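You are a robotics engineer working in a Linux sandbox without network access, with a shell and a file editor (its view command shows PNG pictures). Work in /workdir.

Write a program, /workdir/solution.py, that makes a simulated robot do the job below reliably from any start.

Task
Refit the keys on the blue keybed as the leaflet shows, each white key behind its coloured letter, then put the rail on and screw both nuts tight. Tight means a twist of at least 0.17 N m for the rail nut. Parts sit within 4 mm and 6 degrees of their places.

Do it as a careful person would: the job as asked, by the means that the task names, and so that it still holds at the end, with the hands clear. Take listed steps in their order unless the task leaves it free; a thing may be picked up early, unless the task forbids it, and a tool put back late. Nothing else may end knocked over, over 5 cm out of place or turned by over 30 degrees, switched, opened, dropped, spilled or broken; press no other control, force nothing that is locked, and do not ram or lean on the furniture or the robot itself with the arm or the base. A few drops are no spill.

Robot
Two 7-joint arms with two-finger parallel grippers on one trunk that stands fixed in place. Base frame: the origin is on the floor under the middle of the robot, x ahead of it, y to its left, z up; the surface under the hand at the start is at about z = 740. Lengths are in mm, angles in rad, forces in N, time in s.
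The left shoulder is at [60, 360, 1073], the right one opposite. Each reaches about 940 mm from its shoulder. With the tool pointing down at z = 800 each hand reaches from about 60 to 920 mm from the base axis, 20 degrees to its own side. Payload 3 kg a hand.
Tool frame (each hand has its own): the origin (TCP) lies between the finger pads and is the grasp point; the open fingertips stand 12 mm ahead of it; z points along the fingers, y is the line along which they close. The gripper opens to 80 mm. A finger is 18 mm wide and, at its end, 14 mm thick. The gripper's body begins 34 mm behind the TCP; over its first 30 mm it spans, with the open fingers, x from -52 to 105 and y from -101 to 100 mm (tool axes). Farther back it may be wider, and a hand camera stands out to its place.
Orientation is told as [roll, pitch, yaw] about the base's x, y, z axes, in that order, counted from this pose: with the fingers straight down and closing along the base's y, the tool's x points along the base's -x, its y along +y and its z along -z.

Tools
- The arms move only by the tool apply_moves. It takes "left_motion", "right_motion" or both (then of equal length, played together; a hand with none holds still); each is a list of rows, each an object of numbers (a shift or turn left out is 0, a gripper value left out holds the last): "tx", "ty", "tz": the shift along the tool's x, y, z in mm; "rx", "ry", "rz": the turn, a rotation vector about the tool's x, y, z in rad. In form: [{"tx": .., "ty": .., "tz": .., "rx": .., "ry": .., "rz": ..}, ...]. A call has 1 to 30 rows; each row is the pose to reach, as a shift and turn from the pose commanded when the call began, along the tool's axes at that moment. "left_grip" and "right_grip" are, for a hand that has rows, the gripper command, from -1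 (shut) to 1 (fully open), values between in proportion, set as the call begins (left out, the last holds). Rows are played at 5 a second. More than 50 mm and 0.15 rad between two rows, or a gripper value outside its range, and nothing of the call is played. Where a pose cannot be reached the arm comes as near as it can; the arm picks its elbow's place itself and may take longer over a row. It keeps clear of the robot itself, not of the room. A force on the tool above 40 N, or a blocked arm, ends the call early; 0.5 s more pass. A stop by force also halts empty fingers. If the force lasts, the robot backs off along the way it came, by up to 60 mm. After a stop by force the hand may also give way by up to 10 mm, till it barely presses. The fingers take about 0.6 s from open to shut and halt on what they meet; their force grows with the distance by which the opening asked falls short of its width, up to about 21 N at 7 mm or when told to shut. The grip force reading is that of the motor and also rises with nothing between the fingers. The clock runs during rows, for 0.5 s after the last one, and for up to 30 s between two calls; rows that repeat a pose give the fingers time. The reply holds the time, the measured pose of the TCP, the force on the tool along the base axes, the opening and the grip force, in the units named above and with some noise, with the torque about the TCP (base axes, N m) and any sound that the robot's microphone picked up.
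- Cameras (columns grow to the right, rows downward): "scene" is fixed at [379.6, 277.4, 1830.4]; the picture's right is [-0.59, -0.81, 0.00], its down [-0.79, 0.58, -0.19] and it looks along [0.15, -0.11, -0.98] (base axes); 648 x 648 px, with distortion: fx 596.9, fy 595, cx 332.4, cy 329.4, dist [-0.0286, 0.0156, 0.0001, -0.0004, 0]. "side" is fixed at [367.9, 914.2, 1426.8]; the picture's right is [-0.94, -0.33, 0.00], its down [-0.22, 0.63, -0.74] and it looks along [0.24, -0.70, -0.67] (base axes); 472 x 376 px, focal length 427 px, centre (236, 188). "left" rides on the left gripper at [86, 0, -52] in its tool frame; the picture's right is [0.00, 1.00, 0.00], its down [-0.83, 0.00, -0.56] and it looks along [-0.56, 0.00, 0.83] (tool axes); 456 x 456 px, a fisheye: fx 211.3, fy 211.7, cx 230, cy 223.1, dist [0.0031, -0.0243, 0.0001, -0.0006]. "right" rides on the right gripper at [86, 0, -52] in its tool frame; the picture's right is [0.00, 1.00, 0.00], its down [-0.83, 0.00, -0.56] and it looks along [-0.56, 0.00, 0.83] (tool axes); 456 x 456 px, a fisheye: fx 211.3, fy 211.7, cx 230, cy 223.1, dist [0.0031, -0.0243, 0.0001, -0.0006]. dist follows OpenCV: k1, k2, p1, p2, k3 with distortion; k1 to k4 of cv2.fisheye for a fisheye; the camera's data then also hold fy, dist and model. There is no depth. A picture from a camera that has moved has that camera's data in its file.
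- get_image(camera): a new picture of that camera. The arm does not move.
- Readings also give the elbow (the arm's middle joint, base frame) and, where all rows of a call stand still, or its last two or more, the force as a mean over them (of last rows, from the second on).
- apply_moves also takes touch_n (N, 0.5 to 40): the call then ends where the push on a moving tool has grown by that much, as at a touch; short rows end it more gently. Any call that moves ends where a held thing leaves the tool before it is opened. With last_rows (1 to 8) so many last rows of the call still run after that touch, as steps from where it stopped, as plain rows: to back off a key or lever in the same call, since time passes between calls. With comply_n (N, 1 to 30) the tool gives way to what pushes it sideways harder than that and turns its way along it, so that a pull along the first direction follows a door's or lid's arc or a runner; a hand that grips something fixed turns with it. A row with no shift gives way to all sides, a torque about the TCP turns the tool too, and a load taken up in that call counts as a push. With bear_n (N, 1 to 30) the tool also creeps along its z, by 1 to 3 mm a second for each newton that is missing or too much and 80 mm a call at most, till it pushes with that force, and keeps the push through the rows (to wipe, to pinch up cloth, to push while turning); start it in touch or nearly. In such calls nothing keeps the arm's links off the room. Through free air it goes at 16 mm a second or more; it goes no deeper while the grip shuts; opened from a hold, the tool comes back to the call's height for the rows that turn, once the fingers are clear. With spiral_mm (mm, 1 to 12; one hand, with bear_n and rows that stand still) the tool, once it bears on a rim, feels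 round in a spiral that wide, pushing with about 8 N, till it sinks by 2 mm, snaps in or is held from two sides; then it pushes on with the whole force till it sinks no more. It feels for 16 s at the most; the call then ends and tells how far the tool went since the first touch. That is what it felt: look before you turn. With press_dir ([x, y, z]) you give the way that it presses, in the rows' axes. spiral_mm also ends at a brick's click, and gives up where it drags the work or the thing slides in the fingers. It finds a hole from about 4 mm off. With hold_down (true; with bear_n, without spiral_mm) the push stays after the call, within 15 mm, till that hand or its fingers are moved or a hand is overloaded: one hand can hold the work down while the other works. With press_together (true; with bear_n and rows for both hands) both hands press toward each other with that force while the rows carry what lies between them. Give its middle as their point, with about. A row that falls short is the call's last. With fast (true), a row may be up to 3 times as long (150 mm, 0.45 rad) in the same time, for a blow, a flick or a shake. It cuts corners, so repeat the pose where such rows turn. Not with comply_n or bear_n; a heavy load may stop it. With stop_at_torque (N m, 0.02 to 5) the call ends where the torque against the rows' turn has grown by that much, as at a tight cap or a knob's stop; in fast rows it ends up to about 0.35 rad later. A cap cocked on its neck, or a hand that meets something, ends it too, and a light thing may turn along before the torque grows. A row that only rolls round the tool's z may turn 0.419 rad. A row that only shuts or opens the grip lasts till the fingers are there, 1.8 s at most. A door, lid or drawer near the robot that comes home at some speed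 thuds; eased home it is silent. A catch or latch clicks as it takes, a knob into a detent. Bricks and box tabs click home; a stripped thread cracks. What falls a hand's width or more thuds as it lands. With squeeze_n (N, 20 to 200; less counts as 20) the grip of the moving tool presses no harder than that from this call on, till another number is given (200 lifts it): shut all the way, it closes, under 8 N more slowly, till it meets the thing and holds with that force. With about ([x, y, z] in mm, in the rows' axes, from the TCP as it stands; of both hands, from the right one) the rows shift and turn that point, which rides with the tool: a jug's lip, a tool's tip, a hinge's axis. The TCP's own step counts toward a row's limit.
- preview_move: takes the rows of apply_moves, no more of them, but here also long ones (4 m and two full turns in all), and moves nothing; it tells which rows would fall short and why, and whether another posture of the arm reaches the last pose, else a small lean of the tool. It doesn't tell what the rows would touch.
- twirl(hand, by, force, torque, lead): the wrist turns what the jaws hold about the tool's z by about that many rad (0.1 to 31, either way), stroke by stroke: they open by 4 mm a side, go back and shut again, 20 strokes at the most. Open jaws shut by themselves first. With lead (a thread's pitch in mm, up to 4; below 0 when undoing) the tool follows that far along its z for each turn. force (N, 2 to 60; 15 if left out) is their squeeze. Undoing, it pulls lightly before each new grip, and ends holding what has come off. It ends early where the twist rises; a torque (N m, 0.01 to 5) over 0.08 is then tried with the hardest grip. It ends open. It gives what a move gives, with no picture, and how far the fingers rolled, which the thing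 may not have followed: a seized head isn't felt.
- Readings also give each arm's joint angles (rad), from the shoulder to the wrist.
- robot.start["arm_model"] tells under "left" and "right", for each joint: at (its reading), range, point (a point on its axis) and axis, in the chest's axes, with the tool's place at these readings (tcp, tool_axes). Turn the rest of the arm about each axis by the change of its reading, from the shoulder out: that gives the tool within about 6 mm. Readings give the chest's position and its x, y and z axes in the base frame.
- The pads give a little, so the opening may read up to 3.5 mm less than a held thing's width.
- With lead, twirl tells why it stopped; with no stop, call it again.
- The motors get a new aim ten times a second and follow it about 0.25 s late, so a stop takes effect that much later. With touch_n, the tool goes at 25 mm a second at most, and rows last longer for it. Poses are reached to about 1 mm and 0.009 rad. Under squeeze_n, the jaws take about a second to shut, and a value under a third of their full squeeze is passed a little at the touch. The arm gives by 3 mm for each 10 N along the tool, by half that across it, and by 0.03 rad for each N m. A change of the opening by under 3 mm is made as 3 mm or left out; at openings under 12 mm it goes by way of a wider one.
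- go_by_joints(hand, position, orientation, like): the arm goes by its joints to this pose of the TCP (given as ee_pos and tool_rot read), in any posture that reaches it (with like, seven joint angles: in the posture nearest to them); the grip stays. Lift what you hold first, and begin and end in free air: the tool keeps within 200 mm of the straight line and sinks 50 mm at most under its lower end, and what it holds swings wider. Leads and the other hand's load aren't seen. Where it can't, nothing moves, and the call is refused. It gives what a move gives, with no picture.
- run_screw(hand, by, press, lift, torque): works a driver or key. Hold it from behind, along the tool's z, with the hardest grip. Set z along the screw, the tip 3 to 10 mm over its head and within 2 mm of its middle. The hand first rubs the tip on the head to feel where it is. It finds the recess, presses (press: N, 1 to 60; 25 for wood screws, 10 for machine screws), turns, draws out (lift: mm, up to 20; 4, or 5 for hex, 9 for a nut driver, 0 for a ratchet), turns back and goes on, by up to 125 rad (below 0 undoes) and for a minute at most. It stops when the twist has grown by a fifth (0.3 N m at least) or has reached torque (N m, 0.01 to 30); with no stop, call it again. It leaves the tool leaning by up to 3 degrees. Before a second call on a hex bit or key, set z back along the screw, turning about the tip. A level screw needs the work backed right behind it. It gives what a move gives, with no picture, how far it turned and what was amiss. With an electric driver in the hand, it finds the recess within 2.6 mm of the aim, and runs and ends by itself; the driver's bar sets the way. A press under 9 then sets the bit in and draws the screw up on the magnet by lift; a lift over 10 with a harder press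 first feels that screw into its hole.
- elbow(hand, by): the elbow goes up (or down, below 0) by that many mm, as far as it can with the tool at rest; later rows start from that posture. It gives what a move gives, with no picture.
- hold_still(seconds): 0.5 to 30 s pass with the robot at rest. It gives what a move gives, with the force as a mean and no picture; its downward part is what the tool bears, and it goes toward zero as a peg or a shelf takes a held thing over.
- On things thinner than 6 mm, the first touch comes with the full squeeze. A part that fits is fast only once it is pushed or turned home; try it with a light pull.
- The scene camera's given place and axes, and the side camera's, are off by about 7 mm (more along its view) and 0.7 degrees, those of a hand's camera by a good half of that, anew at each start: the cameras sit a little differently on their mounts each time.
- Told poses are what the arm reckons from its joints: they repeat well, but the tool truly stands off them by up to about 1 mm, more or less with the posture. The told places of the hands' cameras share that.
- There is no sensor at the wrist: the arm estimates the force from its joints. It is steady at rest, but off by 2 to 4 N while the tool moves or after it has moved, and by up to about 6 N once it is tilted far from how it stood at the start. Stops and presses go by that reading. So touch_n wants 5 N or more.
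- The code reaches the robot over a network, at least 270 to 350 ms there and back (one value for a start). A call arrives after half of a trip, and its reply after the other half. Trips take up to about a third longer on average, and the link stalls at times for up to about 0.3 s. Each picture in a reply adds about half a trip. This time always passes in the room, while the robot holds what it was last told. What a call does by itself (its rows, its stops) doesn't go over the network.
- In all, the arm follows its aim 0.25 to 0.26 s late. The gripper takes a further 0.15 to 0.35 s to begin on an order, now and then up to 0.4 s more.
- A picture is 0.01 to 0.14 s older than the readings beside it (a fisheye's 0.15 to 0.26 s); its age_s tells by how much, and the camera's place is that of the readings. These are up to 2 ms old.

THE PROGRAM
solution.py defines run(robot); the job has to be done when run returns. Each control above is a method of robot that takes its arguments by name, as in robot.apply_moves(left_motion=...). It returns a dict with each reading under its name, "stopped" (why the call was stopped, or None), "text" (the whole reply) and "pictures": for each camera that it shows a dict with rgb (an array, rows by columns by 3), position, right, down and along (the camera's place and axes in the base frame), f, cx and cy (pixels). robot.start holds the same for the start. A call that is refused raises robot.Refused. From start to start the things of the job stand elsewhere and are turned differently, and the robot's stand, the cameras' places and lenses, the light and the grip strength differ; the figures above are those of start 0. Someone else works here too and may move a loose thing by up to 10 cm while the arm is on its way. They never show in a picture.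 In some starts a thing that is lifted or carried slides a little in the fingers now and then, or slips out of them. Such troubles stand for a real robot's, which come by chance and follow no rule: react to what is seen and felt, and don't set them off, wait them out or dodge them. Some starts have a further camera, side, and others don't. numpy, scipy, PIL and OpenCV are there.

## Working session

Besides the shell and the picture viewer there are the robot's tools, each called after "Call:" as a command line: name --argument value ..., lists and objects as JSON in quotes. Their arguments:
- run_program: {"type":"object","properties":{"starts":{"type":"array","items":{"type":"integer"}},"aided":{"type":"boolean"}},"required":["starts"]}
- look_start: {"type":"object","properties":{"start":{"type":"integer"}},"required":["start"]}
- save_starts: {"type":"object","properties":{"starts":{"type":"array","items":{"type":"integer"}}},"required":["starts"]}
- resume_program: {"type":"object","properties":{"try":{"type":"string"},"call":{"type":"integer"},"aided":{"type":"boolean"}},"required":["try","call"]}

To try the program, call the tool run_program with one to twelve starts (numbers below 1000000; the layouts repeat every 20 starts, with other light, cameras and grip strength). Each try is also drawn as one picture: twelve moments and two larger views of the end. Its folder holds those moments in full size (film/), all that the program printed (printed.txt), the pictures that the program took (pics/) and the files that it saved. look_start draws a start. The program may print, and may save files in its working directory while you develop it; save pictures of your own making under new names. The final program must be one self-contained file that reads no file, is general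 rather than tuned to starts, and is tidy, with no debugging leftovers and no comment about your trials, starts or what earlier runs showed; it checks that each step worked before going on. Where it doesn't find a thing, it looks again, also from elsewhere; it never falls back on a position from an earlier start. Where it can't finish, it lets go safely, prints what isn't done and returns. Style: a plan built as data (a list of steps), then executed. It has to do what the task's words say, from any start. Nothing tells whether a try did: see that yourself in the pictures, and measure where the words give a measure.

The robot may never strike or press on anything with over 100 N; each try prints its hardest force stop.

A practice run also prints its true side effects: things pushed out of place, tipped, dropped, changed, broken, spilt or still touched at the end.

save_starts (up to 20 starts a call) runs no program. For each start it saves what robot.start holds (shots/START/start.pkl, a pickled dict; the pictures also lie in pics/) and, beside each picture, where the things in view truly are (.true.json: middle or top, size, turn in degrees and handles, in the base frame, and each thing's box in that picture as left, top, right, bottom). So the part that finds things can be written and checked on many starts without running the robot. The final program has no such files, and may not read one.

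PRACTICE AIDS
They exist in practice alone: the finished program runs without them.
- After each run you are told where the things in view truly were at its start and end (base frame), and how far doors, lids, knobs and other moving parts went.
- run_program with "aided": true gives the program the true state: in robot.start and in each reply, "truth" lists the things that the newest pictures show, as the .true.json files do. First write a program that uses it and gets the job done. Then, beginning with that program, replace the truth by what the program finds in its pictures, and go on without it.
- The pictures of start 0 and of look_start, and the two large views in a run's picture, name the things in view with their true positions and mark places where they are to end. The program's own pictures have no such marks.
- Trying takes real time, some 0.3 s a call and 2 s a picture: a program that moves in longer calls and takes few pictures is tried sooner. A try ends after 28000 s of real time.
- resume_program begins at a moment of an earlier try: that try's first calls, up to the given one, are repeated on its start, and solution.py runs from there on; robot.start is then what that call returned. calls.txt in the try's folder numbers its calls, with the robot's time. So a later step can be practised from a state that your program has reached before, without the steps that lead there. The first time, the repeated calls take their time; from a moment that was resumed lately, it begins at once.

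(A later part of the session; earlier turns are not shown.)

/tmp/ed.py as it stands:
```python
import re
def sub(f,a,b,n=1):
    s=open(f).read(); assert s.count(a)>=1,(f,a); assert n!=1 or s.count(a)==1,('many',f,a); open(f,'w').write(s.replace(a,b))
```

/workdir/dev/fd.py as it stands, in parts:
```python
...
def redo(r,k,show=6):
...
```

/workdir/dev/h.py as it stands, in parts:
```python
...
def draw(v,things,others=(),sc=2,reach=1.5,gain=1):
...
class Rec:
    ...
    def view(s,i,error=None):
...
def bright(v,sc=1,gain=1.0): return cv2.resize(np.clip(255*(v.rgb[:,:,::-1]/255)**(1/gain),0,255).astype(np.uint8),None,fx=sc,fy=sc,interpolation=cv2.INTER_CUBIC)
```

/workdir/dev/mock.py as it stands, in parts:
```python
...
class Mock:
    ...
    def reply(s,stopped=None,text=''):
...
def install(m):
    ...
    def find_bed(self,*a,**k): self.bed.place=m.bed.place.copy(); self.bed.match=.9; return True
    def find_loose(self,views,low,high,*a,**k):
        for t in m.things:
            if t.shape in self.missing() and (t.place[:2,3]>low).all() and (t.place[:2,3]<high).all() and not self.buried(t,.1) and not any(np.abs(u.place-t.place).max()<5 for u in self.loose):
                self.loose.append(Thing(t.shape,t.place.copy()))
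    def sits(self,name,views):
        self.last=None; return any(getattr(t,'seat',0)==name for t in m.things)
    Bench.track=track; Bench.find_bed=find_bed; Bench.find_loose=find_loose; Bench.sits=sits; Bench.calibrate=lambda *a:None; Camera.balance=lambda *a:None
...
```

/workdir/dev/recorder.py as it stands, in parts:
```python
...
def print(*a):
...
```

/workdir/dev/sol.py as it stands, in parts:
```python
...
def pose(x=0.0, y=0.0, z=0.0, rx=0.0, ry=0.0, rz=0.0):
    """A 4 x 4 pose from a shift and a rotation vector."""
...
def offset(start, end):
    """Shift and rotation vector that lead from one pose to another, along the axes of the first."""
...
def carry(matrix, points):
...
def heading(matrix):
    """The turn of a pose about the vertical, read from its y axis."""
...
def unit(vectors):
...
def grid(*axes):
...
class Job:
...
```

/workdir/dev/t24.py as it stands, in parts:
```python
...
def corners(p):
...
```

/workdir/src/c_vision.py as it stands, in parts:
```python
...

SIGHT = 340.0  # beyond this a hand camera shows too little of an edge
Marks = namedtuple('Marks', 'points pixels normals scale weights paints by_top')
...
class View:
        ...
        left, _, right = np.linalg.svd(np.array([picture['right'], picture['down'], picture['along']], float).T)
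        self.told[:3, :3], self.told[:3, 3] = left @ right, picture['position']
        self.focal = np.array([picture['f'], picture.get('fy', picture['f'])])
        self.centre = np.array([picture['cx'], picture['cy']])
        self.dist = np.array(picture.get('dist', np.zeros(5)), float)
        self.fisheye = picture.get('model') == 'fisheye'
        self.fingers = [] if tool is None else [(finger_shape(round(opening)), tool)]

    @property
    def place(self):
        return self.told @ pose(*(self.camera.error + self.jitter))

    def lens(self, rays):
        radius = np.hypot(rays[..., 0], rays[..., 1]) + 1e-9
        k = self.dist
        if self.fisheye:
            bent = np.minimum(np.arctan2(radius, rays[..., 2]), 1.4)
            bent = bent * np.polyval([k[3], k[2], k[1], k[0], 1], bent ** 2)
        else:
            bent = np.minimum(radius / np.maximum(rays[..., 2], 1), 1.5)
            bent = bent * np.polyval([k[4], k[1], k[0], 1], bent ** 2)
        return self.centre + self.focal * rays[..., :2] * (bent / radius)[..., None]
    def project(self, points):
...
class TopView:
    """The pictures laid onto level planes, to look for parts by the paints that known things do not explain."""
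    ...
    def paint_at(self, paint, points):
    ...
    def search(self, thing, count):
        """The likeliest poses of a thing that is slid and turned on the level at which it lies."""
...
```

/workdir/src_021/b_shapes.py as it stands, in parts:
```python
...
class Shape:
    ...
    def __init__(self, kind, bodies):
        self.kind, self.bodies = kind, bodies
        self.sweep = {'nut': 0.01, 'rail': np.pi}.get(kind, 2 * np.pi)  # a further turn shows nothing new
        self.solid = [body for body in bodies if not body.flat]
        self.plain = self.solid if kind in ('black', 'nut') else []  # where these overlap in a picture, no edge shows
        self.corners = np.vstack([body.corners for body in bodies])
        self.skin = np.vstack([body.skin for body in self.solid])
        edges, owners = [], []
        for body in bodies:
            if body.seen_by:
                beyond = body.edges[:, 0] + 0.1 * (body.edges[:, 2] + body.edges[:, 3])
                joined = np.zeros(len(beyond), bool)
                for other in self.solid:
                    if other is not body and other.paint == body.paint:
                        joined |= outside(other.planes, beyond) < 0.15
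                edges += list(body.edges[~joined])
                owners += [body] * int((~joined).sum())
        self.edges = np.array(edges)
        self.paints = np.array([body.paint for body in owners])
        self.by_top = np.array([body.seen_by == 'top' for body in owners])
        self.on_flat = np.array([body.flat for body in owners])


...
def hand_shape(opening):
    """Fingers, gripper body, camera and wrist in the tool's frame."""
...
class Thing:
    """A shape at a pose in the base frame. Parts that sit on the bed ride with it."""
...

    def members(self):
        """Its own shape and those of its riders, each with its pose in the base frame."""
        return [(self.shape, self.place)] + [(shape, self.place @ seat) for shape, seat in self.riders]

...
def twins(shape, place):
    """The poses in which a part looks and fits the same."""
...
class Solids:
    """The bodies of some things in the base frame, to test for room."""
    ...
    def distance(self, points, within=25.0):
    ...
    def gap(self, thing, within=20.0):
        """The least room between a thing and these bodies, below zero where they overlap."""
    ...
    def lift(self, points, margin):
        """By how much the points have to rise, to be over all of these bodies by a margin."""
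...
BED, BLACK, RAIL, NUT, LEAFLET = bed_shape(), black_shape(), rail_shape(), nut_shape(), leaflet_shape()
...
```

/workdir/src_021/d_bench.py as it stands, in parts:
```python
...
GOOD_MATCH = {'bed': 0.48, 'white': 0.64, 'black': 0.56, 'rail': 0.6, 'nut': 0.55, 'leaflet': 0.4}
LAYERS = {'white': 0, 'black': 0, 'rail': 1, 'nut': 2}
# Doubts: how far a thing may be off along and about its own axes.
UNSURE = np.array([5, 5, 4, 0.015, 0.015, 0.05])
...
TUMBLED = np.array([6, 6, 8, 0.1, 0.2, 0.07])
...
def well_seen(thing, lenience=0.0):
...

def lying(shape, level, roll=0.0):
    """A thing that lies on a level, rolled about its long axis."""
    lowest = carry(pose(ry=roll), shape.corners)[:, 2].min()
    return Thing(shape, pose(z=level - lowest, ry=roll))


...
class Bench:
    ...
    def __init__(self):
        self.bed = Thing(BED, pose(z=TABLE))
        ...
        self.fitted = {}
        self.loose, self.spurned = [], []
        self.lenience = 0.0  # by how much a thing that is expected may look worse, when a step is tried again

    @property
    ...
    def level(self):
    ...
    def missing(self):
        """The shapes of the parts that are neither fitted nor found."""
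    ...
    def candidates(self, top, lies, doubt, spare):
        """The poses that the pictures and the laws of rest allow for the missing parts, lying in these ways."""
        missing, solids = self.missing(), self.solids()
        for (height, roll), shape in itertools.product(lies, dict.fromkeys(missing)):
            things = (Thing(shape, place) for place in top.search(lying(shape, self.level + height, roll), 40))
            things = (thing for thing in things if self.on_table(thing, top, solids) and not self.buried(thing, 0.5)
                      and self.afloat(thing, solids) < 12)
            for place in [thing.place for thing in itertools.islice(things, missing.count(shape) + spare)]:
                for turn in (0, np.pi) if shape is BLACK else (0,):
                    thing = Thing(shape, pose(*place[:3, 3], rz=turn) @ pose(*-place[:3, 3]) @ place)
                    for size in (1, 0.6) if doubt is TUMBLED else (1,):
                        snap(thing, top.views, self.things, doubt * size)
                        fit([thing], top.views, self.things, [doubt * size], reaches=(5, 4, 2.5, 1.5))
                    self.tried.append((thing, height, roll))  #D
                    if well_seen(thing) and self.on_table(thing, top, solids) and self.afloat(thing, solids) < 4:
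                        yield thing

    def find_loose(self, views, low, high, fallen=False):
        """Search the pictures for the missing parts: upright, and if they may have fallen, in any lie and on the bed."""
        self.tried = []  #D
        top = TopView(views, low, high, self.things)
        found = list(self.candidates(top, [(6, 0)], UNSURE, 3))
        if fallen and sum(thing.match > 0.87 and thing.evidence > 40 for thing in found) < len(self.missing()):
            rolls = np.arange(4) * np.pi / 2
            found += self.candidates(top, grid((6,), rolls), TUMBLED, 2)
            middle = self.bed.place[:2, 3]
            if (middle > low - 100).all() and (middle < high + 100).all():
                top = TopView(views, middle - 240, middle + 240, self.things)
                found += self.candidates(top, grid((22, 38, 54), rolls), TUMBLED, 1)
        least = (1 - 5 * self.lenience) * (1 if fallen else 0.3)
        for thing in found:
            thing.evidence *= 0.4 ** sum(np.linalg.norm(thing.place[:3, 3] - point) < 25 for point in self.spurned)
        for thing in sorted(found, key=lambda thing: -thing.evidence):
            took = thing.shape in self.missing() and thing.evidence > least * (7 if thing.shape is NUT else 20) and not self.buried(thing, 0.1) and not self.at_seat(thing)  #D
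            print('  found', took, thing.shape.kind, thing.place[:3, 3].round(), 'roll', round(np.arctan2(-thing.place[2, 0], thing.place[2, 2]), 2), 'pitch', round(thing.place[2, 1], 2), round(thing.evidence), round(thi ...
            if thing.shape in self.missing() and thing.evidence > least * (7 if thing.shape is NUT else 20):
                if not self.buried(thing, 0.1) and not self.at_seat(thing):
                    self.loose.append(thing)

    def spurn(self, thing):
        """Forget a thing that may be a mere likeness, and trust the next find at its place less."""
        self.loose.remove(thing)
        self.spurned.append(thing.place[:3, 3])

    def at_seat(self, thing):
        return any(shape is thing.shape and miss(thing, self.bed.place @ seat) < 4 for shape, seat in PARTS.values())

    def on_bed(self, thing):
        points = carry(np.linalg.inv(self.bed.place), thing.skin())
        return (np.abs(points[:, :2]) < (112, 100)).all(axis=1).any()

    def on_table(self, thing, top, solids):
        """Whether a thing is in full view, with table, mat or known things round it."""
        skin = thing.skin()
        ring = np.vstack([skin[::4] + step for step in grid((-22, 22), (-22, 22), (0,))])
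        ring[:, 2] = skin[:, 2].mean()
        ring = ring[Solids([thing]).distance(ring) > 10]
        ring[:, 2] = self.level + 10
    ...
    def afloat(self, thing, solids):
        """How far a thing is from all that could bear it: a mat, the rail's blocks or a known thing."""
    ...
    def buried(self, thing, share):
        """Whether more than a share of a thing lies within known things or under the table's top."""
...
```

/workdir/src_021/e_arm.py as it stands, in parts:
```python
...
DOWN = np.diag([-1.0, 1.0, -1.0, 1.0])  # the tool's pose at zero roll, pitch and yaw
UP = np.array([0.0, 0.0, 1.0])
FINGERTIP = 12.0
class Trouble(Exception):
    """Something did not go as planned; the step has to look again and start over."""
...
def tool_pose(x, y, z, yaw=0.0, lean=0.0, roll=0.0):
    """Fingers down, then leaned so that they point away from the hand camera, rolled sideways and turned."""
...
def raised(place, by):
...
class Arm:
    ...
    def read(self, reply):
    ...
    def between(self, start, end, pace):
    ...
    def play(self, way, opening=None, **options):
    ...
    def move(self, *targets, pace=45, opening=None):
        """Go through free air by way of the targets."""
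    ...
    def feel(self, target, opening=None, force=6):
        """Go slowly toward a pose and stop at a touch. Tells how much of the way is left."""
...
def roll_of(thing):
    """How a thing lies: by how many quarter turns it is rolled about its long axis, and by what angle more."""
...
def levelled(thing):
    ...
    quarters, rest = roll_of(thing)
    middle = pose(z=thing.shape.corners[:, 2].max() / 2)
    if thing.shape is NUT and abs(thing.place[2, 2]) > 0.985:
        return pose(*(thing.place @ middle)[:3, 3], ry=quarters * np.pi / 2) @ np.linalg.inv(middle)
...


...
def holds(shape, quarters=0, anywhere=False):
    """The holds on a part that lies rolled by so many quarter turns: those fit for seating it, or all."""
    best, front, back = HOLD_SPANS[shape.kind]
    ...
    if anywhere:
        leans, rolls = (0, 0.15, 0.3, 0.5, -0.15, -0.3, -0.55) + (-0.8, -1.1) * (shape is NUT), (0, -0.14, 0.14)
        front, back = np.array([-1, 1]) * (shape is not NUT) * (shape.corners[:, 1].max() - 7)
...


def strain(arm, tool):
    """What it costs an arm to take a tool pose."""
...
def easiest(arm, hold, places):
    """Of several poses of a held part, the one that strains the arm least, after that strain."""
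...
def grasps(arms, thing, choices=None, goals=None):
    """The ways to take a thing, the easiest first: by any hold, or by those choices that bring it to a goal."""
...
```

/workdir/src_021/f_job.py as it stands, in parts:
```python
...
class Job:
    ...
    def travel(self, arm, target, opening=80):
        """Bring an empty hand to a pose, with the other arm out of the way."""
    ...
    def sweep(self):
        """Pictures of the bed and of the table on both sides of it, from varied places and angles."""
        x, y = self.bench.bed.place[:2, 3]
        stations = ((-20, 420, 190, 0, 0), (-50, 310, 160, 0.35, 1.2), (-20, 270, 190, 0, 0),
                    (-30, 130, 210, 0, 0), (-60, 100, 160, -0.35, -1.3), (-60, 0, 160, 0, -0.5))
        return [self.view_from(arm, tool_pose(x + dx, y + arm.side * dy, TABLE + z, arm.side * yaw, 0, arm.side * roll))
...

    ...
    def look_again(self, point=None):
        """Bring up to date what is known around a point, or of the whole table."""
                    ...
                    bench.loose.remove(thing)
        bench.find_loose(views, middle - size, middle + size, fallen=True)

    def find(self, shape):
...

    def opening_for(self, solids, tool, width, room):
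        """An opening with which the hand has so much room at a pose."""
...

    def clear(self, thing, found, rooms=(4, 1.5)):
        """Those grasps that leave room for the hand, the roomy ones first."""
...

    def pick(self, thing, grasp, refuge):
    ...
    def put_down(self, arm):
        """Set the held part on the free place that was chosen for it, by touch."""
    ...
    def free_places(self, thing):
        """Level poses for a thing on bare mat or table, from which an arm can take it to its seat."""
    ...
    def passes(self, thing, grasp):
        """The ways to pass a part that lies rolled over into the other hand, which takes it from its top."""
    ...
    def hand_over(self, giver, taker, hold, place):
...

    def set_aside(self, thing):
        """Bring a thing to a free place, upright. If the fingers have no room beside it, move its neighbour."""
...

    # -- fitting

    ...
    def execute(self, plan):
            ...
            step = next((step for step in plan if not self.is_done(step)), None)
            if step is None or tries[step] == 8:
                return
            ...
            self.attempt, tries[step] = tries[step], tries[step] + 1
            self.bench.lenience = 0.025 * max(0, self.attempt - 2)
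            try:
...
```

View /workdir/v/a.png

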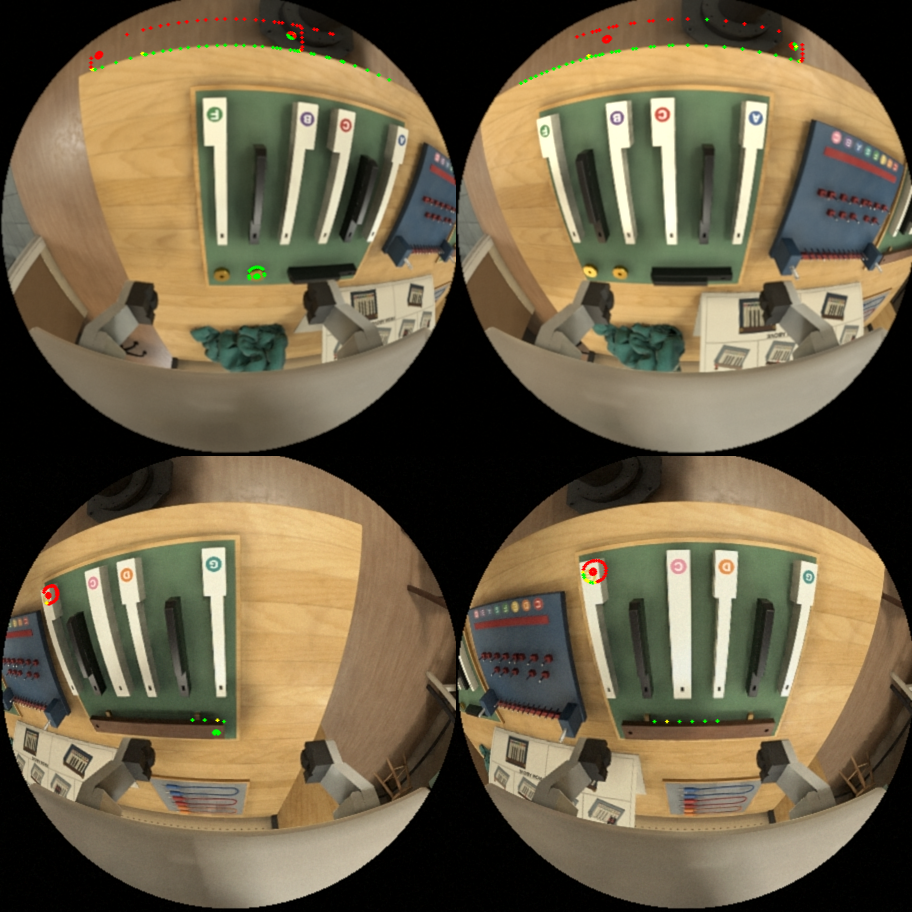

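```bash
cd /workdir/dev; sed -n "/left nut on 0/,\$p" ../runs/020_start62/log.txt | grep -E "DROP|found|: " | cut -c1-110 | head -30; grep -l "quarters (2" ../runs/0{19,20}*/log.txt; grep -h -B3 -A8 "quarters (2" ../runs/020*/log.txt | grep -v "found False" | cut -c1-130 | head -40;  python3 - <<'E'
from h import *
ims=[]
for run,k in (('020_start62',5),):
    r=Rec(run); f=r.log['finds'][k]; print(f['views'],(f['low']+f['high'])/2, [(t['centre'],t['yaw'],t['tilt']) for t in r.log['views'][f['views'][-1]]['truth'] if 'nut' in t['name']])
    for i in f['views'][-3:]:
        v=r.view(i); im=bright(v,3,1.3); p=v.project(np.r_[(f['low']+f['high'])/2,760][None])[0]*3
        m=p.astype(int).clip(175,1368-175); ims.append(im[m[1]-175:m[1]+175,m[0]-175:m[0]+175])
cv2.imwrite('/workdir/v/a.png',np.hstack(ims))
E
```

```text
  STOP right [ 730.  -359.5  842.6] stopped in row 5 (right hand): the held thing left the tool; the commanded
put the left nut on: the part slipped out of the fingers
  found True nut [ 734. -380.  761.] roll -1.59 pitch 0.08 11 0.72 1.0
  found False nut [ 734. -380.  761.] roll 1.61 pitch 0.05 10 0.69 1.0
  STOP right [742.4  98.4 839.2] stopped in row 2 (right hand): the force on the tool changed by as much as wa
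  STOP right [742.6  98.8 839.2] stopped in row 1 (right hand): the force on the tool changed by as much as wa
  STOP right [742.7 100.2 833.5] stopped in row 2 (right hand): it sank and bears again, or is held from two s
  down: rise -1.5 left [-1.7  0.4 -0.5] z 833.5 F [1.0, 2.6, 0.2]
put the right nut on: the part cannot be taken where it lies
  found False nut [ 734. -380.  761.] roll 1.56 pitch -0.01 6 0.81 1.0
  found False nut [ 734. -380.  761.] roll -1.57 pitch 0.02 6 0.79 1.0
put the right nut on: the part is not to be seen
  found False nut [ 734. -381.  760.] roll 1.59 pitch 0.05 3 0.76 1.0
  found False nut [ 734. -381.  760.] roll -1.59 pitch -0.03 3 0.74 1.0
  found False nut [588.  33. 781.] roll 1.92 pitch 0.1 2 0.57 1.0
  found False nut [593.  52. 782.] roll 1.99 pitch -0.04 2 0.57 1.0
put the right nut on: the part is not to be seen
  found False nut [588.  33. 781.] roll -1.92 pitch -0.1 3 0.62 1.0
  found False nut [594.  51. 781.] roll -1.83 pitch 0.05 3 0.61 1.0
  found False nut [585.  34. 781.] roll 1.91 pitch 0.12 3 0.62 1.0
  found False nut [ 734. -380.  760.] roll 1.53 pitch 0.04 2 0.67 1.0
  found False nut [ 734. -380.  761.] roll -1.55 pitch 0.12 2 0.67 1.0
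put the right nut on: the part is not to be seen
  found False nut [588.  33. 781.] roll -1.93 pitch -0.05 5 0.68 1.0
  found False nut [594.  51. 780.] roll -1.82 pitch 0.02 3 0.59 1.0
  found False nut [592.  52. 782.] roll 1.95 pitch 0.03 2 0.6 1.0
  found False nut [ 734. -380.  759.] roll -1.53 pitch -0.02 2 0.66 1.0
  found False nut [ 734. -380.  760.] roll 1.53 pitch -0.05 2 0.64 1.0
  found False nut [557.  45. 760.] roll 2.91 pitch 0.05 1 0.56 1.0
  found False nut [587.  29. 772.] roll 1.37 pitch 0.09 1 0.59 1.0
[109, 110, 111] [ 729.33  -359.266] [([728.0, -386.0, 760.0], 130.0, 90)]
```

View /workdir/v/a.png

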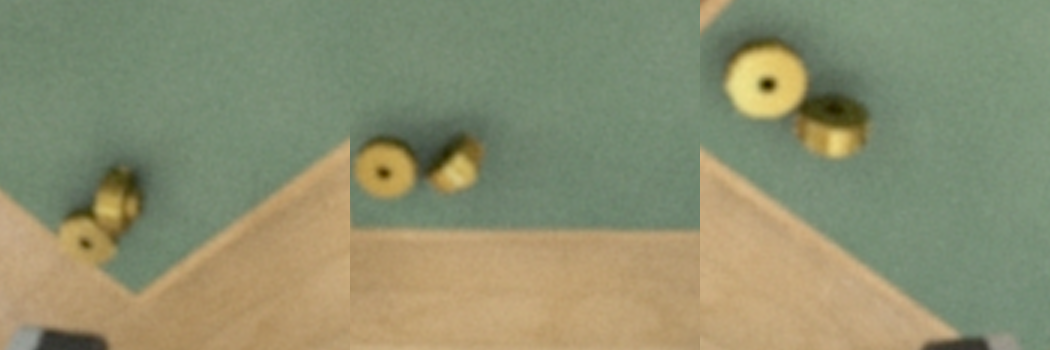

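```bash
cd /workdir; python3 - <<'E'
import sys; sys.path.insert(0,'/tmp')
from ed import sub
C,D,E,F='src/c_vision.py','src/d_bench.py','src/e_arm.py','src/f_job.py'
sub(C,'SIGHT = 340.0','SIGHT = 375.0')
sub('src/b_shapes.py',"""        self.skin = np.vstack([body.skin for body in self.solid])
""","""        self.middle = (self.corners.min(axis=0) + self.corners.max(axis=0)) / 2
        self.skin = np.vstack([body.skin for body in self.solid])
""")
sub('src/b_shapes.py',"""    def members(self):
""","""    @property
    def middle(self):
        return carry(self.place, self.shape.middle)

    def members(self):
""")
sub(D,'''def lying(shape, level, roll=0.0):
    """A thing that lies on a level, rolled about its long axis."""
''','''def lying(shape, level, quarters=0):
    """A thing that lies on a level, rolled about its long axis. A nut's fourth lie is to lean on rim and boss."""
    roll = 0.8 if shape is NUT and quarters == 3 else quarters * np.pi / 2
''')
sub(D,"""        self.loose, self.spurned = [], []
""","""        self.loose, self.spurned = [], []
        self.top = None  # the top view of the last search
""")
sub(D,"""        for (height, roll), shape in itertools.product(lies, dict.fromkeys(missing)):
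            things = (Thing(shape, place) for place in top.search(lying(shape, self.level + height, roll), 40))
""","""        for (height, quarters), shape in itertools.product(lies, dict.fromkeys(missing)):
            things = (Thing(shape, place) for place in top.search(lying(shape, self.level + height, quarters), 40))
""")
sub(D,"""            for place in [thing.place for thing in itertools.islice(things, missing.count(shape) + spare)]:
                for turn in (0, np.pi) if shape is BLACK else (0,):
                    thing = Thing(shape, pose(*place[:3, 3], rz=turn) @ pose(*-place[:3, 3]) @ place)
""","""            for rough in list(itertools.islice(things, missing.count(shape) + spare)):
                for turn in (0, np.pi) if shape is BLACK or (shape is NUT and quarters % 2) else (0,):
                    thing = Thing(shape, pose(*rough.middle, rz=turn) @ pose(*-rough.middle) @ rough.place)
""")
sub(D,"self.tried.append((thing, height, roll))","self.tried.append((thing, height, quarters))")
s=open(D).read(); a=s.index('    def find_loose'); b=s.index('    def at_seat')
s=s[:a]+'''    def find_loose(self, views, low, high, fallen=False):
        """Search the pictures for the missing parts: upright, or if they may have fallen, in any lie and on things.

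        Tells what else looked like a missing part, but was seen too poorly to be taken for it.
        """
        self.tried = []  #D
        self.top = top = TopView(views, low, high, self.things)
        found = list(self.candidates(top, [(6, 0)], UNSURE, 3))
        if fallen and sum(thing.match > 0.87 and thing.evidence > 40 for thing in found) < len(self.missing()):
            found += self.candidates(top, grid((6,), range(4)), TUMBLED, 2)
            found += self.candidates(top, grid((29,), (1, 2, 3)), TUMBLED, 0)
            found += self.candidates(TopView(views, low, high, [self.bed]), [(29, 0)], TUMBLED, 1)
            middle = self.bed.place[:2, 3]
            if (middle > low - 100).all() and (middle < high + 100).all():
                top = TopView(views, middle - 240, middle + 240, self.things)
                found += self.candidates(top, grid((22, 38, 54), range(4)), TUMBLED, 1)
        least, hunches = (1 - 5 * self.lenience) * (1 if fallen else 0.3), []
        for thing in found:
            thing.evidence *= 0.4 ** sum(Solids([thing]).distance(point[None])[0] < 10 for point in self.spurned)
        for thing in sorted(found, key=lambda thing: -thing.evidence):
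            took = thing.shape in self.missing() and thing.evidence > least * (7 if thing.shape is NUT else 20) and not self.buried(thing, 0.1) and not self.at_seat(thing)  #D
            print('  found', took, thing.shape.kind, thing.place[:3, 3].round(), 'roll', round(np.arctan2(-thing.place[2, 0], thing.place[2, 2]), 2), 'pitch', round(thing.place[2, 1], 2), round(thing.evidence), round(thing.match, 2), round(thing.ground, 2))  #D
            if thing.shape in self.missing() and not self.buried(thing, 0.1) and not self.at_seat(thing):
                if thing.evidence > least * (7 if thing.shape is NUT else 20):
                    self.loose.append(thing)
                elif all(np.linalg.norm(thing.middle - hunch.middle) > 80 for hunch in hunches):
                    hunches.append(thing)
        return hunches

    def spurn(self, thing):
        """Forget a thing that may be a mere likeness, and trust the next find at its place less."""
        self.loose.remove(thing)
        self.spurned.append(thing.middle)

    def in_tray(self, points):
        """Whether any of the points lies within a tray: under the level of its mat, which a narrow rim runs round."""
        rim = [(x + dx, y + dy, self.level + 9) for x, y, _ in points[points[:, 2] < self.level + 7]
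               for dx, dy in grid((-6, 6), (-6, 6))]
        return bool(rim) and self.top.paint_at('mat', np.array(rim)).max() > 0.6

'''+s[b:]
open(D,'w').write(s)
sub(E,"""    middle = pose(z=thing.shape.corners[:, 2].max() / 2)
""","""    middle = pose(z=thing.shape.middle[2])
""")
sub(E," + (-0.8, -1.1) * (shape is NUT), (0, -0.14, 0.14)",", (0, -0.14, 0.14)") if False else None
sub(F,"""        x, y = self.bench.bed.place[:2, 3]
        stations = ((-20, 420, 190, 0, 0), (-50, 310, 160, 0.35, 1.2), (-20, 270, 190, 0, 0),
""","""        x, y = self.bench.bed.place[:2, 3] + ((0, 70, -40)[self.attempt // 2 % 3], 0)
        stations = ((0, 420, 190, 0, 0), (-50, 310, 160, 0.35, 1.2), (-10, 270, 190, 0, 0),
""")
sub(F,"""        bench.find_loose(views, middle - size, middle + size, fallen=True)
""","""        hunches = bench.find_loose(views, middle - size, middle + size, fallen=True)
        if point is None:
            for hunch in hunches[:3]:
                if hunch.shape in bench.missing():
                    self.look_again(hunch.middle)
            if bench.missing():
                bench.spurned = []
""")
s=open(F).read(); a=s.index('    def opening_for'); b=s.index('    def clear(')
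s=s[:a]+'''    def has_room(self, solids, tool, opening, room):
        """Whether the hand keeps so much room at a pose, also from the table and the trays."""
        bench, hand = self.bench, Thing(hand_shape(round(opening)), tool)
        body, skin = carry(tool, hand.shape.solid[4].corners), hand.skin()
        return (body[:, 2].min() > bench.level + 14 + room and skin[:, 2].min() > bench.level + min(room, 1)
                and solids.gap(hand, room + 1) > room and not bench.in_tray(skin))

    def opening_for(self, solids, tool, width, room):
        return next((width + play for play in (14, 9, 5) if self.has_room(solids, tool, width + play, room)), None)

'''+s[b:]
a=s.index('    def set_aside'); b=s.index('    # -- fitting')
s=s[:a]+'''    def carry_aside(self, thing):
        """Bring a thing to a free place, upright. Tells whether there was a way."""
        found = itertools.islice(self.clear(thing, grasps(self.arms, thing)), 150)
        if roll_of(thing)[0]:
            ways = ((grasp, *way) for grasp in found for way in itertools.islice(self.passes(thing, grasp), 3))
            ways = list(itertools.islice(ways, 15))
        else:
            ways = [(grasp, grasp.arm, grasp.hold, None) for grasp in found]
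        solids = self.bench.solids(but=thing)
        for place in itertools.islice(self.free_places(thing), 40 if ways else 0):
            for grasp, arm, hold, meeting in ways:
                cost, goal = easiest(arm, hold, twins(thing.shape, place))
                if cost < np.inf and self.opening_for(solids, goal @ hold.tool, hold.width, 4):
                    print('  aside to', goal[:3, 3], round(heading(goal), 2), 'quarters', roll_of(thing), arm.name, offset(DOWN, hold.tool).round(2))  #D
                    self.pick(thing, grasp, goal if arm is grasp.arm else grasp.start)
                    if arm is not grasp.arm:
                        self.hand_over(grasp.arm, arm, hold, meeting)
                        arm.refuge = goal
                    self.put_down(arm)
                    return True
        return False

    def stroke(self, thing, points, shift, press=0.0):
        """Set shut fingertips at one of some points and move them level. Tells whether there was a way."""
        solids, yaw = self.bench.solids(but=thing), np.arctan2(shift[1], shift[0])
        tools = [tool_pose(*point, yaw + quarter * np.pi / 2, lean) @ pose(z=-FINGERTIP)
                 for point in points for quarter in range(4) for lean in (0, 0.25, -0.25, -0.5)]
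        choices = [(strain(arm, tool) + strain(arm, pose(*shift) @ tool) + np.linalg.norm(tool[:3, 3] - points[0]) / 8,
                    arm, tool) for arm in self.arms for tool in tools]
        for cost, arm, tool in sorted(choices, key=lambda choice: choice[0]):
            if cost < np.inf and all(self.has_room(solids, pose(*way) @ tool, 0, 2) for way in np.linspace(0, shift, 5)):
                print('  stroke', arm.name, offset(DOWN, tool).round(2), shift.round(), press)  #D
                self.doubted = thing.middle + shift / 2
                self.travel(arm, raised(tool, 30), 0)
                arm.feel(raised(tool, -2 * press))
                start = raised(arm.place, -press)
                arm.play([start] * 2 + arm.between(start, pose(*shift) @ start, 6), touch_n=20)
                print('  stroked', offset(start, arm.place).round(2), arm.reply[arm.name + '_force'])  #D
                arm.move(raised(arm.place, 30))
                self.bench.loose.remove(thing)
                self.look_again(self.doubted)
                return True
        return False

    def tip_over(self, thing):
        """Push a nut that stands on its rim over onto its boss. Tells whether there was one, and a way."""
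        if thing.shape is not NUT or abs(thing.place[2, 2]) > 0.85:
            return False
        way = unit(thing.place[:3, 2] * (-1, -1, 0))
        start = np.r_[thing.middle[:2], thing.skin()[:, 2].max() - 6] - 29 * way
        return self.stroke(thing, [start], 36 * way)

    def slides(self, thing, direction):
        """The shortest shift in a direction, if any, after which the fingers have room at one of a thing's ends."""
        bench, solids = self.bench, self.bench.solids(but=thing)
        ends = [hold for hold in holds(thing.shape, roll_of(thing)[0], True)
                if abs(hold.tool[1, 3]) > thing.shape.corners[:, 1].max() - 20]
        touch, under = min(solids.gap(thing), 0), np.r_[thing.middle[:2], thing.skin()[:, 2].min()]
        for shift in np.arange(8, 150, 8)[:, None] * direction:
            moved = Thing(thing.shape, pose(*shift) @ thing.place)
            falls = under[2] > bench.level + 14 and solids.distance(np.array([under + shift]))[0] > 10
            if falls or solids.gap(moved) < touch - 3 or bench.in_tray(moved.skin()) > bench.in_tray(thing.skin()):
                return
            if any(self.clear(thing, grasps(self.arms, moved, ends), [4])):
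                yield shift + 8 * direction
                return

    def drag(self, thing):
        """Slide a thing under the fingertips to where it can be taken. Tells whether there was a way."""
        along, own = thing.place[:3, 1], Solids([thing])
        directions = [unit(along * (way, way, 0)) for way in (1, -1)]
        directions += [(self.bench.bed.place @ pose(rz=eighth * np.pi / 4))[:3, 0] for eighth in range(8)]
        shifts = [shift for direction in directions for shift in self.slides(thing, direction)]
        points = [thing.middle + along * share * thing.shape.corners[:, 1].max() for share in (0, 0.35, -0.35, 0.7, -0.7)]
        points = [point + UP * own.lift(point[None], 0) for point in points]
        return any(self.stroke(thing, points, shift, 2.5)
                   for shift in sorted(shifts, key=lambda shift: 2 * np.linalg.norm(shift) - abs(shift @ along)))

    def set_aside(self, thing):
        """Take one step toward having a thing upright and free: move it, or the neighbour that hems it in."""
        own = Solids([thing])
        neighbours = [other for other in self.bench.loose if other is not thing and own.gap(other, 30) < 25]
        if not (self.tip_over(thing) or any(map(self.carry_aside, [thing] + sorted(neighbours, key=own.gap)))
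                or self.drag(thing)):
            self.bench.spurn(thing)
            self.doubted, self.balked = thing.middle, []
            raise Trouble('the part cannot be taken where it lies')

'''+s[b:]
open(F,'w').write(s)
sub(F,"tries[step] == 8","tries[step] == 10")
sub(F,"0.025 * max(0, self.attempt - 2)","0.02 * max(0, self.attempt - 2)")
sub('dev/mock.py',"""    def find_loose(self,views,low,high,*a,**k):
""","""    def find_loose(self,views,low,high,*a,**k):
        self.top=TopView(views,low,high)
""")
sub('dev/mock.py',"""                self.loose.append(Thing(t.shape,t.place.copy()))
""","""                self.loose.append(Thing(t.shape,t.place.copy()))
        return []
""")
E
python3 build.py lib; cd dev; (python3 fd.py 020_start72:1 020_start62:5 020_start62:6 020_start61:2 2>&1 | cut -c1-170 > /tmp/a.txt &  python3 fd.py 020_start66:3 020_start67:2 020_start67:4 020_start62:7 2>&1 | cut -c1-170 > /tmp/b.txt; wait); cat /tmp/a.txt /tmp/b.txt
```

```text
1840 lines
020_start72:1 ['orange', 'yellow'] 76 tried 42 s; truth [('orange dot key', (506.0, 174.0, 779.0), -91.0, 0), ('yellow dot key', (496.0, 182.0, 759.0), -91.0, 0)]
020_start62:5 ['nut'] 14 tried 6 s; truth [('rail nut', (728.0, -386.0, 760.0), 130.0, 90)]
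  found False nut [ 729. -415.  749.] roll 0.03 pitch -0.01 16 0.79 0.97
  found True nut [ 734. -380.  761.] roll 1.61 pitch 0.06 10 0.7 1.0
020_start62:6 ['nut'] 7 tried 5 s; truth [('rail nut', (728.0, -386.0, 760.0), 131.0, 90)]
  found True nut [ 734. -380.  761.] roll 1.56 pitch -0.01 16 0.81 1.0
  found False nut [ 734. -384.  756.] roll 1.14 pitch 0.01 5 0.58 1.0
020_start61:2 ['black'] 90 tried 38 s; truth [('black key', (781.0, 4.0, 755.0), -156.0, 90)]
  found True black [768.  -5. 755.] roll 1.59 pitch 0.0 68 0.91 0.77
  found False black [768.  -5. 755.] roll 1.59 pitch 0.0 68 0.91 0.77
  found False black [752. 143. 789.] roll 3.11 pitch -0.01 24 0.77 0.96
  found False black [758. 169. 789.] roll -2.89 pitch 0.0 23 0.83 0.99
020_start66:3 ['black'] 90 tried 40 s; truth [('black key', (595.0, -49.0, 764.0), -90.0, 89)]
  found True black [595. -63. 764.] roll -1.57 pitch 0.0 23 0.67 1.0
  found False black [595. -63. 764.] roll -1.57 pitch -0.0 22 0.66 1.0
  found False black [640.  13. 788.] roll 2.92 pitch -0.0 11 0.65 1.0
  found False black [810. -46. 758.] roll 2.57 pitch 0.02 9 0.62 0.94
020_start67:2 ['black'] 90 tried 40 s; truth [('black key', (552.0, 321.0, 746.0), 140.0, 90)]
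  found False black [633. 238. 788.] roll 3.04 pitch 0.0 36 0.88 0.97
  found False black [579. 230. 790.] roll -2.82 pitch 0.0 29 0.81 0.96
  found False black [632. 238. 788.] roll 3.1 pitch 0.01 27 0.8 0.96
  found False black [555. 307. 749.] roll -1.68 pitch -0.02 19 0.68 1.0
020_start67:4 ['black'] 90 tried 33 s; truth [('black key', (552.0, 321.0, 746.0), 140.0, 90)]
  found False black [555. 307. 748.] roll -1.65 pitch -0.01 18 0.68 1.0
  found False black [642. 235. 764.] roll -0.42 pitch 0.08 10 0.61 1.0
  found False black [647. 237. 766.] roll 0.62 pitch 0.08 8 0.58 0.99
  found False black [465. 219. 763.] roll -1.94 pitch -0.05 8 0.63 1.0
020_start62:7 ['nut'] 41 tried 41 s; truth [('rail nut', (728.0, -386.0, 760.0), 131.0, 90)]
  found True nut [ 734. -381.  760.] roll 1.59 pitch 0.05 8 0.76 1.0
  found False nut [ 724. -393.  755.] roll 1.48 pitch 0.05 6 0.7 1.0
  found False nut [565.  39. 753.] roll 1.94 pitch 0.06 4 0.65 1.0
  found False nut [586.  34. 781.] roll 1.83 pitch 0.03 2 0.56 1.0
```

```bash
cd /workdir; python3 - <<'E'
import sys; sys.path.insert(0,'/tmp')
from ed import sub
D='src/d_bench.py'
sub(D,"""dict.fromkeys(missing)):
            things = (Thing""","""dict.fromkeys(missing)):
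            if shape is BLACK and quarters == 2:  # it does not stand on its cap
                continue
            things = (Thing""")
E
python3 build.py lib; cd dev; cat > t35.py <<'E'
from fd import *
b,V,new=redo(Rec('020_start72'),1,0)
for t,h,q in b.tried:
    if np.linalg.norm(t.middle[:2]-(500,178))<25 and q==0: print(NAME[t.shape],h,q,t.place[:3,3].round(),round(t.match,2),round(t.evidence),round(getattr(t,'ground',-1),2),round(b.afloat(t,b.solids()),1))
E
cat > t36.py <<'E'
from fd import *
b,V,new=redo(Rec('020_start67'),4,0)
L=[t for t,h,q in b.tried if np.linalg.norm(t.middle[:2]-(552,321))<25]; t=max(L,key=lambda t:t.evidence)
print([(t.middle.round(),round(t.match,2),round(t.evidence)) for t in L])
ims=[]
for v in V[-3:]+V[:2]+V[:1]:
    im=draw(v,[t],b.things,2,gain=1.5); m=(v.project(t.middle[None])[0]*2).astype(int).clip(175,912-175); ims.append(im[m[1]-175:m[1]+175,m[0]-175:m[0]+175])
cv2.imwrite('/workdir/v/a.png',np.vstack([np.hstack(ims[:3]),np.hstack(ims[3:])]))
E
python3 t35.py > /tmp/a.txt & python3 t36.py; wait; cat /tmp/a.txt
```

```text
1842 lines
020_start67:4 ['black'] 70 tried 30 s; truth [('black key', (552.0, 321.0, 746.0), 140.0, 90)]
[(array([553., 315., 747.]), np.float64(0.47), -2), (array([555., 322., 745.]), np.float64(0.34), -14), (array([552., 322., 747.]), np.float64(0.68), 18), (array([554., 312., 751.]), np.float64(0.56), 5), (array([552., 322., 747.]), np.float64(0.68), 18), (array([554., 312., 751.]), np.float64(0.57), 6)]
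020_start72:1 ['orange', 'yellow'] 76 tried 41 s; truth [('orange dot key', (506.0, 174.0, 779.0), -91.0, 0), ('yellow dot key', (496.0, 182.0, 759.0), -91.0, 0)]
orange 6 0 [510. 176. 747.] 0.27 -42 -1 -5.0
yellow 6 0 [495. 180. 738.] 0.19 -55 -1 -14.1
orange 6.0 0.0 [505. 174. 769.] 0.92 76 1.0 18.1
yellow 6.0 0.0 [494. 191. 744.] 0.28 -38 -1 -15.7
yellow 6.0 0.0 [487. 180. 770.] 0.4 -17 -1 18.0
orange 22.0 0.0 [505. 174. 769.] 0.92 76 1.0 18.1
yellow 22.0 0.0 [505. 176. 769.] 0.55 9 -1 18.1
```

View /workdir/v/a.png

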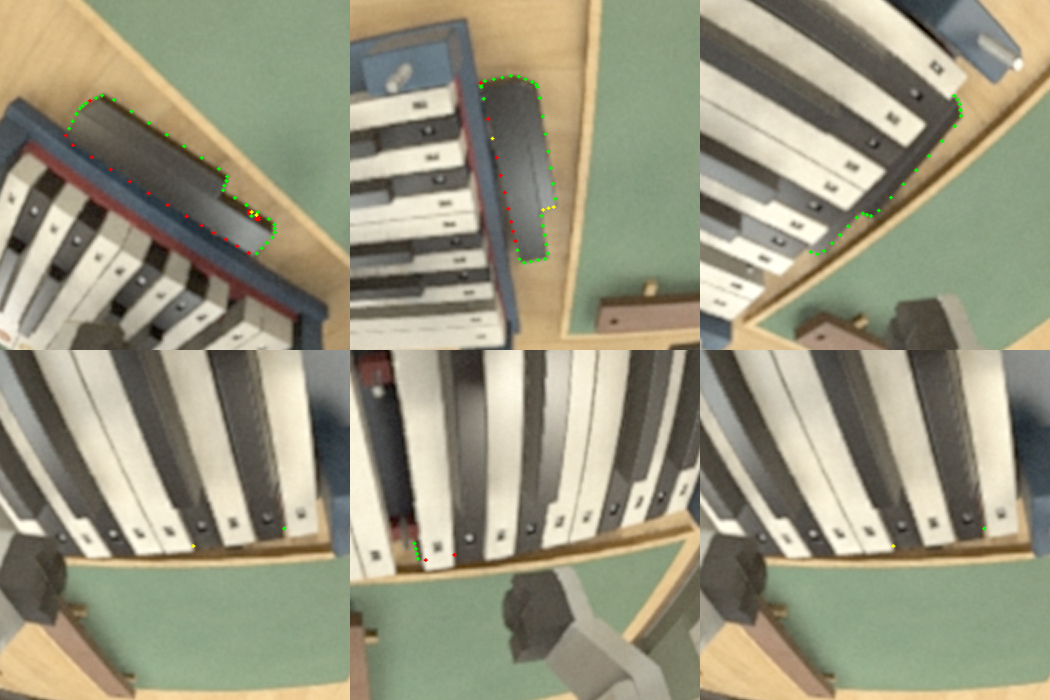

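```bash
cd /workdir; python3 - <<'E'
import sys; sys.path.insert(0,'/tmp')
from ed import sub
D='src/d_bench.py'
sub(D,"""            found += self.candidates(top, grid((29,), (1, 2, 3)), TUMBLED, 0)
            found += self.candidates(TopView(views, low, high, [self.bed]), [(29, 0)], TUMBLED, 1)
""","")
sub(D,"""                    if well_seen(thing) and self.on_table(thing, top, solids) and self.afloat(thing, solids) < 4:
                        yield thing
""","""                    if well_seen(thing) and self.on_table(thing, top, solids):
                        if beyond_doubt(thing) or self.afloat(thing, solids) < 4:
                            yield thing
""")
sub(D,"sum(thing.match > 0.87 and thing.evidence > 40 for thing in found)","sum(map(beyond_doubt, found))")
sub(D,"""def lying(""","""def beyond_doubt(thing):
    return thing.match > 0.85 and thing.evidence > 40


def lying(""")
sub(D,"least * (7 if thing.shape is NUT else 20)","least * LEAST_EVIDENCE[thing.shape.kind]",2)
sub(D,"LAYERS =","LEAST_EVIDENCE = {'white': 20, 'black': 14, 'rail': 20, 'nut': 7}\nLAYERS =")
E
python3 build.py lib; cd dev; cat > t37.py <<'E'
# plan set_aside on recorded searches
from fd import *
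import mock
class Stop(Exception): pass
for a in sys.argv[1:]:
    run,k=a.split(':'); b,V,new=redo(Rec(run),int(k),2)
    m=mock.Mock(int(run[-2:])%20); job=Job(m); job.bench=b; sol.print=print
    def stop(*a): raise Stop
    job.travel=stop; job.free_places=lambda t:(print('  carry aside'),stop())
    for t in new:
        t0=time.time()
        try: job.set_aside(t)
        except (Stop,Trouble) as e: print('  ->',repr(e),round(time.time()-t0),'s', t.middle.round(), round(heading(t.place),2))
E
(python3 t37.py 020_start72:1 020_start62:5 020_start62:6 020_start61:2 2>&1 | cut -c1-170 > /tmp/a.txt &  python3 t37.py 020_start66:3 020_start67:2 020_start67:4  2>&1 | cut -c1-170 > /tmp/b.txt; wait); cat /tmp/a.txt /tmp/b.txt
```

```text
1846 lines
020_start72:1 ['orange', 'yellow'] 68 tried 35 s; truth [('orange dot key', (506.0, 174.0, 779.0), -91.0, 0), ('yellow dot key', (496.0, 182.0, 759.0), -91.0, 0)]
  found True white [505. 174. 769.] roll 0.02 pitch -0.0 76 0.92 1.0
  found False white [505. 174. 769.] roll 0.02 pitch -0.0 76 0.92 1.0
  carry aside
  -> Stop() 0 s [505. 174. 779.] -1.59
020_start62:5 ['nut'] 7 tried 3 s; truth [('rail nut', (728.0, -386.0, 760.0), 130.0, 90)]
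  found True nut [ 734. -380.  761.] roll 1.61 pitch 0.06 10 0.7 1.0
  stroke right [-706.57 -404.25 -779.3     0.      0.     -0.72] [27. 24. -0.] 0.0
  -> Stop() 0 s [ 728. -385.  761.] -2.42
020_start62:6 ['nut'] 7 tried 3 s; truth [('rail nut', (728.0, -386.0, 760.0), 131.0, 90)]
  found True nut [ 734. -380.  761.] roll 1.56 pitch -0.01 16 0.81 1.0
  found False nut [ 734. -384.  756.] roll 1.14 pitch 0.01 5 0.58 1.0
  stroke right [-706.58 -403.84 -779.32    0.      0.     -0.72] [27. 24.  0.] 0.0
  -> Stop() 0 s [ 728. -385.  761.] -2.42
020_start61:2 ['black'] 62 tried 26 s; truth [('black key', (781.0, 4.0, 755.0), -156.0, 90)]
  found True black [768.  -5. 755.] roll 1.59 pitch 0.0 68 0.91 0.77
  found False black [768.  -5. 755.] roll 1.59 pitch 0.0 68 0.91 0.77
  carry aside
  -> Stop() 5 s [780.   4. 755.] 0.67
020_start66:3 ['black'] 62 tried 26 s; truth [('black key', (595.0, -49.0, 764.0), -90.0, 89)]
  found True black [595. -63. 764.] roll -1.57 pitch -0.0 22 0.66 1.0
  found False black [595. -63. 764.] roll -1.57 pitch 0.0 22 0.66 1.0
  carry aside
  -> Stop() 3 s [594. -48. 764.] -1.55
020_start67:2 ['black'] 62 tried 25 s; truth [('black key', (552.0, 321.0, 746.0), 140.0, 90)]
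  found True black [555. 307. 749.] roll -1.68 pitch -0.02 19 0.68 1.0
  found False black [617. 233. 766.] roll -0.52 pitch 0.04 11 0.61 1.0
  carry aside
  -> Stop() 1 s [552. 322. 747.] -1.39
020_start67:4 ['black'] 62 tried 24 s; truth [('black key', (552.0, 321.0, 746.0), 140.0, 90)]
  found True black [555. 307. 748.] roll -1.65 pitch -0.01 18 0.68 1.0
  found False black [555. 307. 748.] roll -1.65 pitch -0.01 18 0.68 1.0
  carry aside
  -> Stop() 1 s [552. 322. 747.] -1.39
```

```bash
cd /workdir/dev; python3 - <<'E'
import sys; sys.path.insert(0,'/tmp')
from ed import sub
sub('t37.py',"job.travel=stop; job.free_places=lambda t:(print('  carry aside'),stop())","job.travel=stop; job.free_places=lambda t:((print('  carry aside'),stop()) for _ in [0])")
E
(python3 t37.py 020_start66:3 020_start61:2 2>&1 | cut -c1-170 > /tmp/a.txt &  python3 t37.py 020_start67:2  2>&1 | cut -c1-170 > /tmp/b.txt; wait); cat /tmp/a.txt /tmp/b.txt | grep -v found
```

```text
020_start66:3 ['black'] 62 tried 26 s; truth [('black key', (595.0, -49.0, 764.0), -90.0, 89)]
  stroke left [-594.37  -47.69 -782.36    0.      0.      1.55] [-16.  -0.  -0.] 2.5
  -> Stop() 38 s [594. -48. 764.] -1.55
020_start61:2 ['black'] 62 tried 25 s; truth [('black key', (781.0, 4.0, 755.0), -156.0, 90)]
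  carry aside
  -> Stop() 4 s [780.   4. 755.] 0.67
020_start67:2 ['black'] 62 tried 26 s; truth [('black key', (552.0, 321.0, 746.0), 140.0, 90)]
  stroke left [-551.15  327.24 -763.88    0.44    0.36   -1.71] [-87. -16.  -0.] 2.5
  -> Stop() 14 s [552. 322. 747.] -1.39
```

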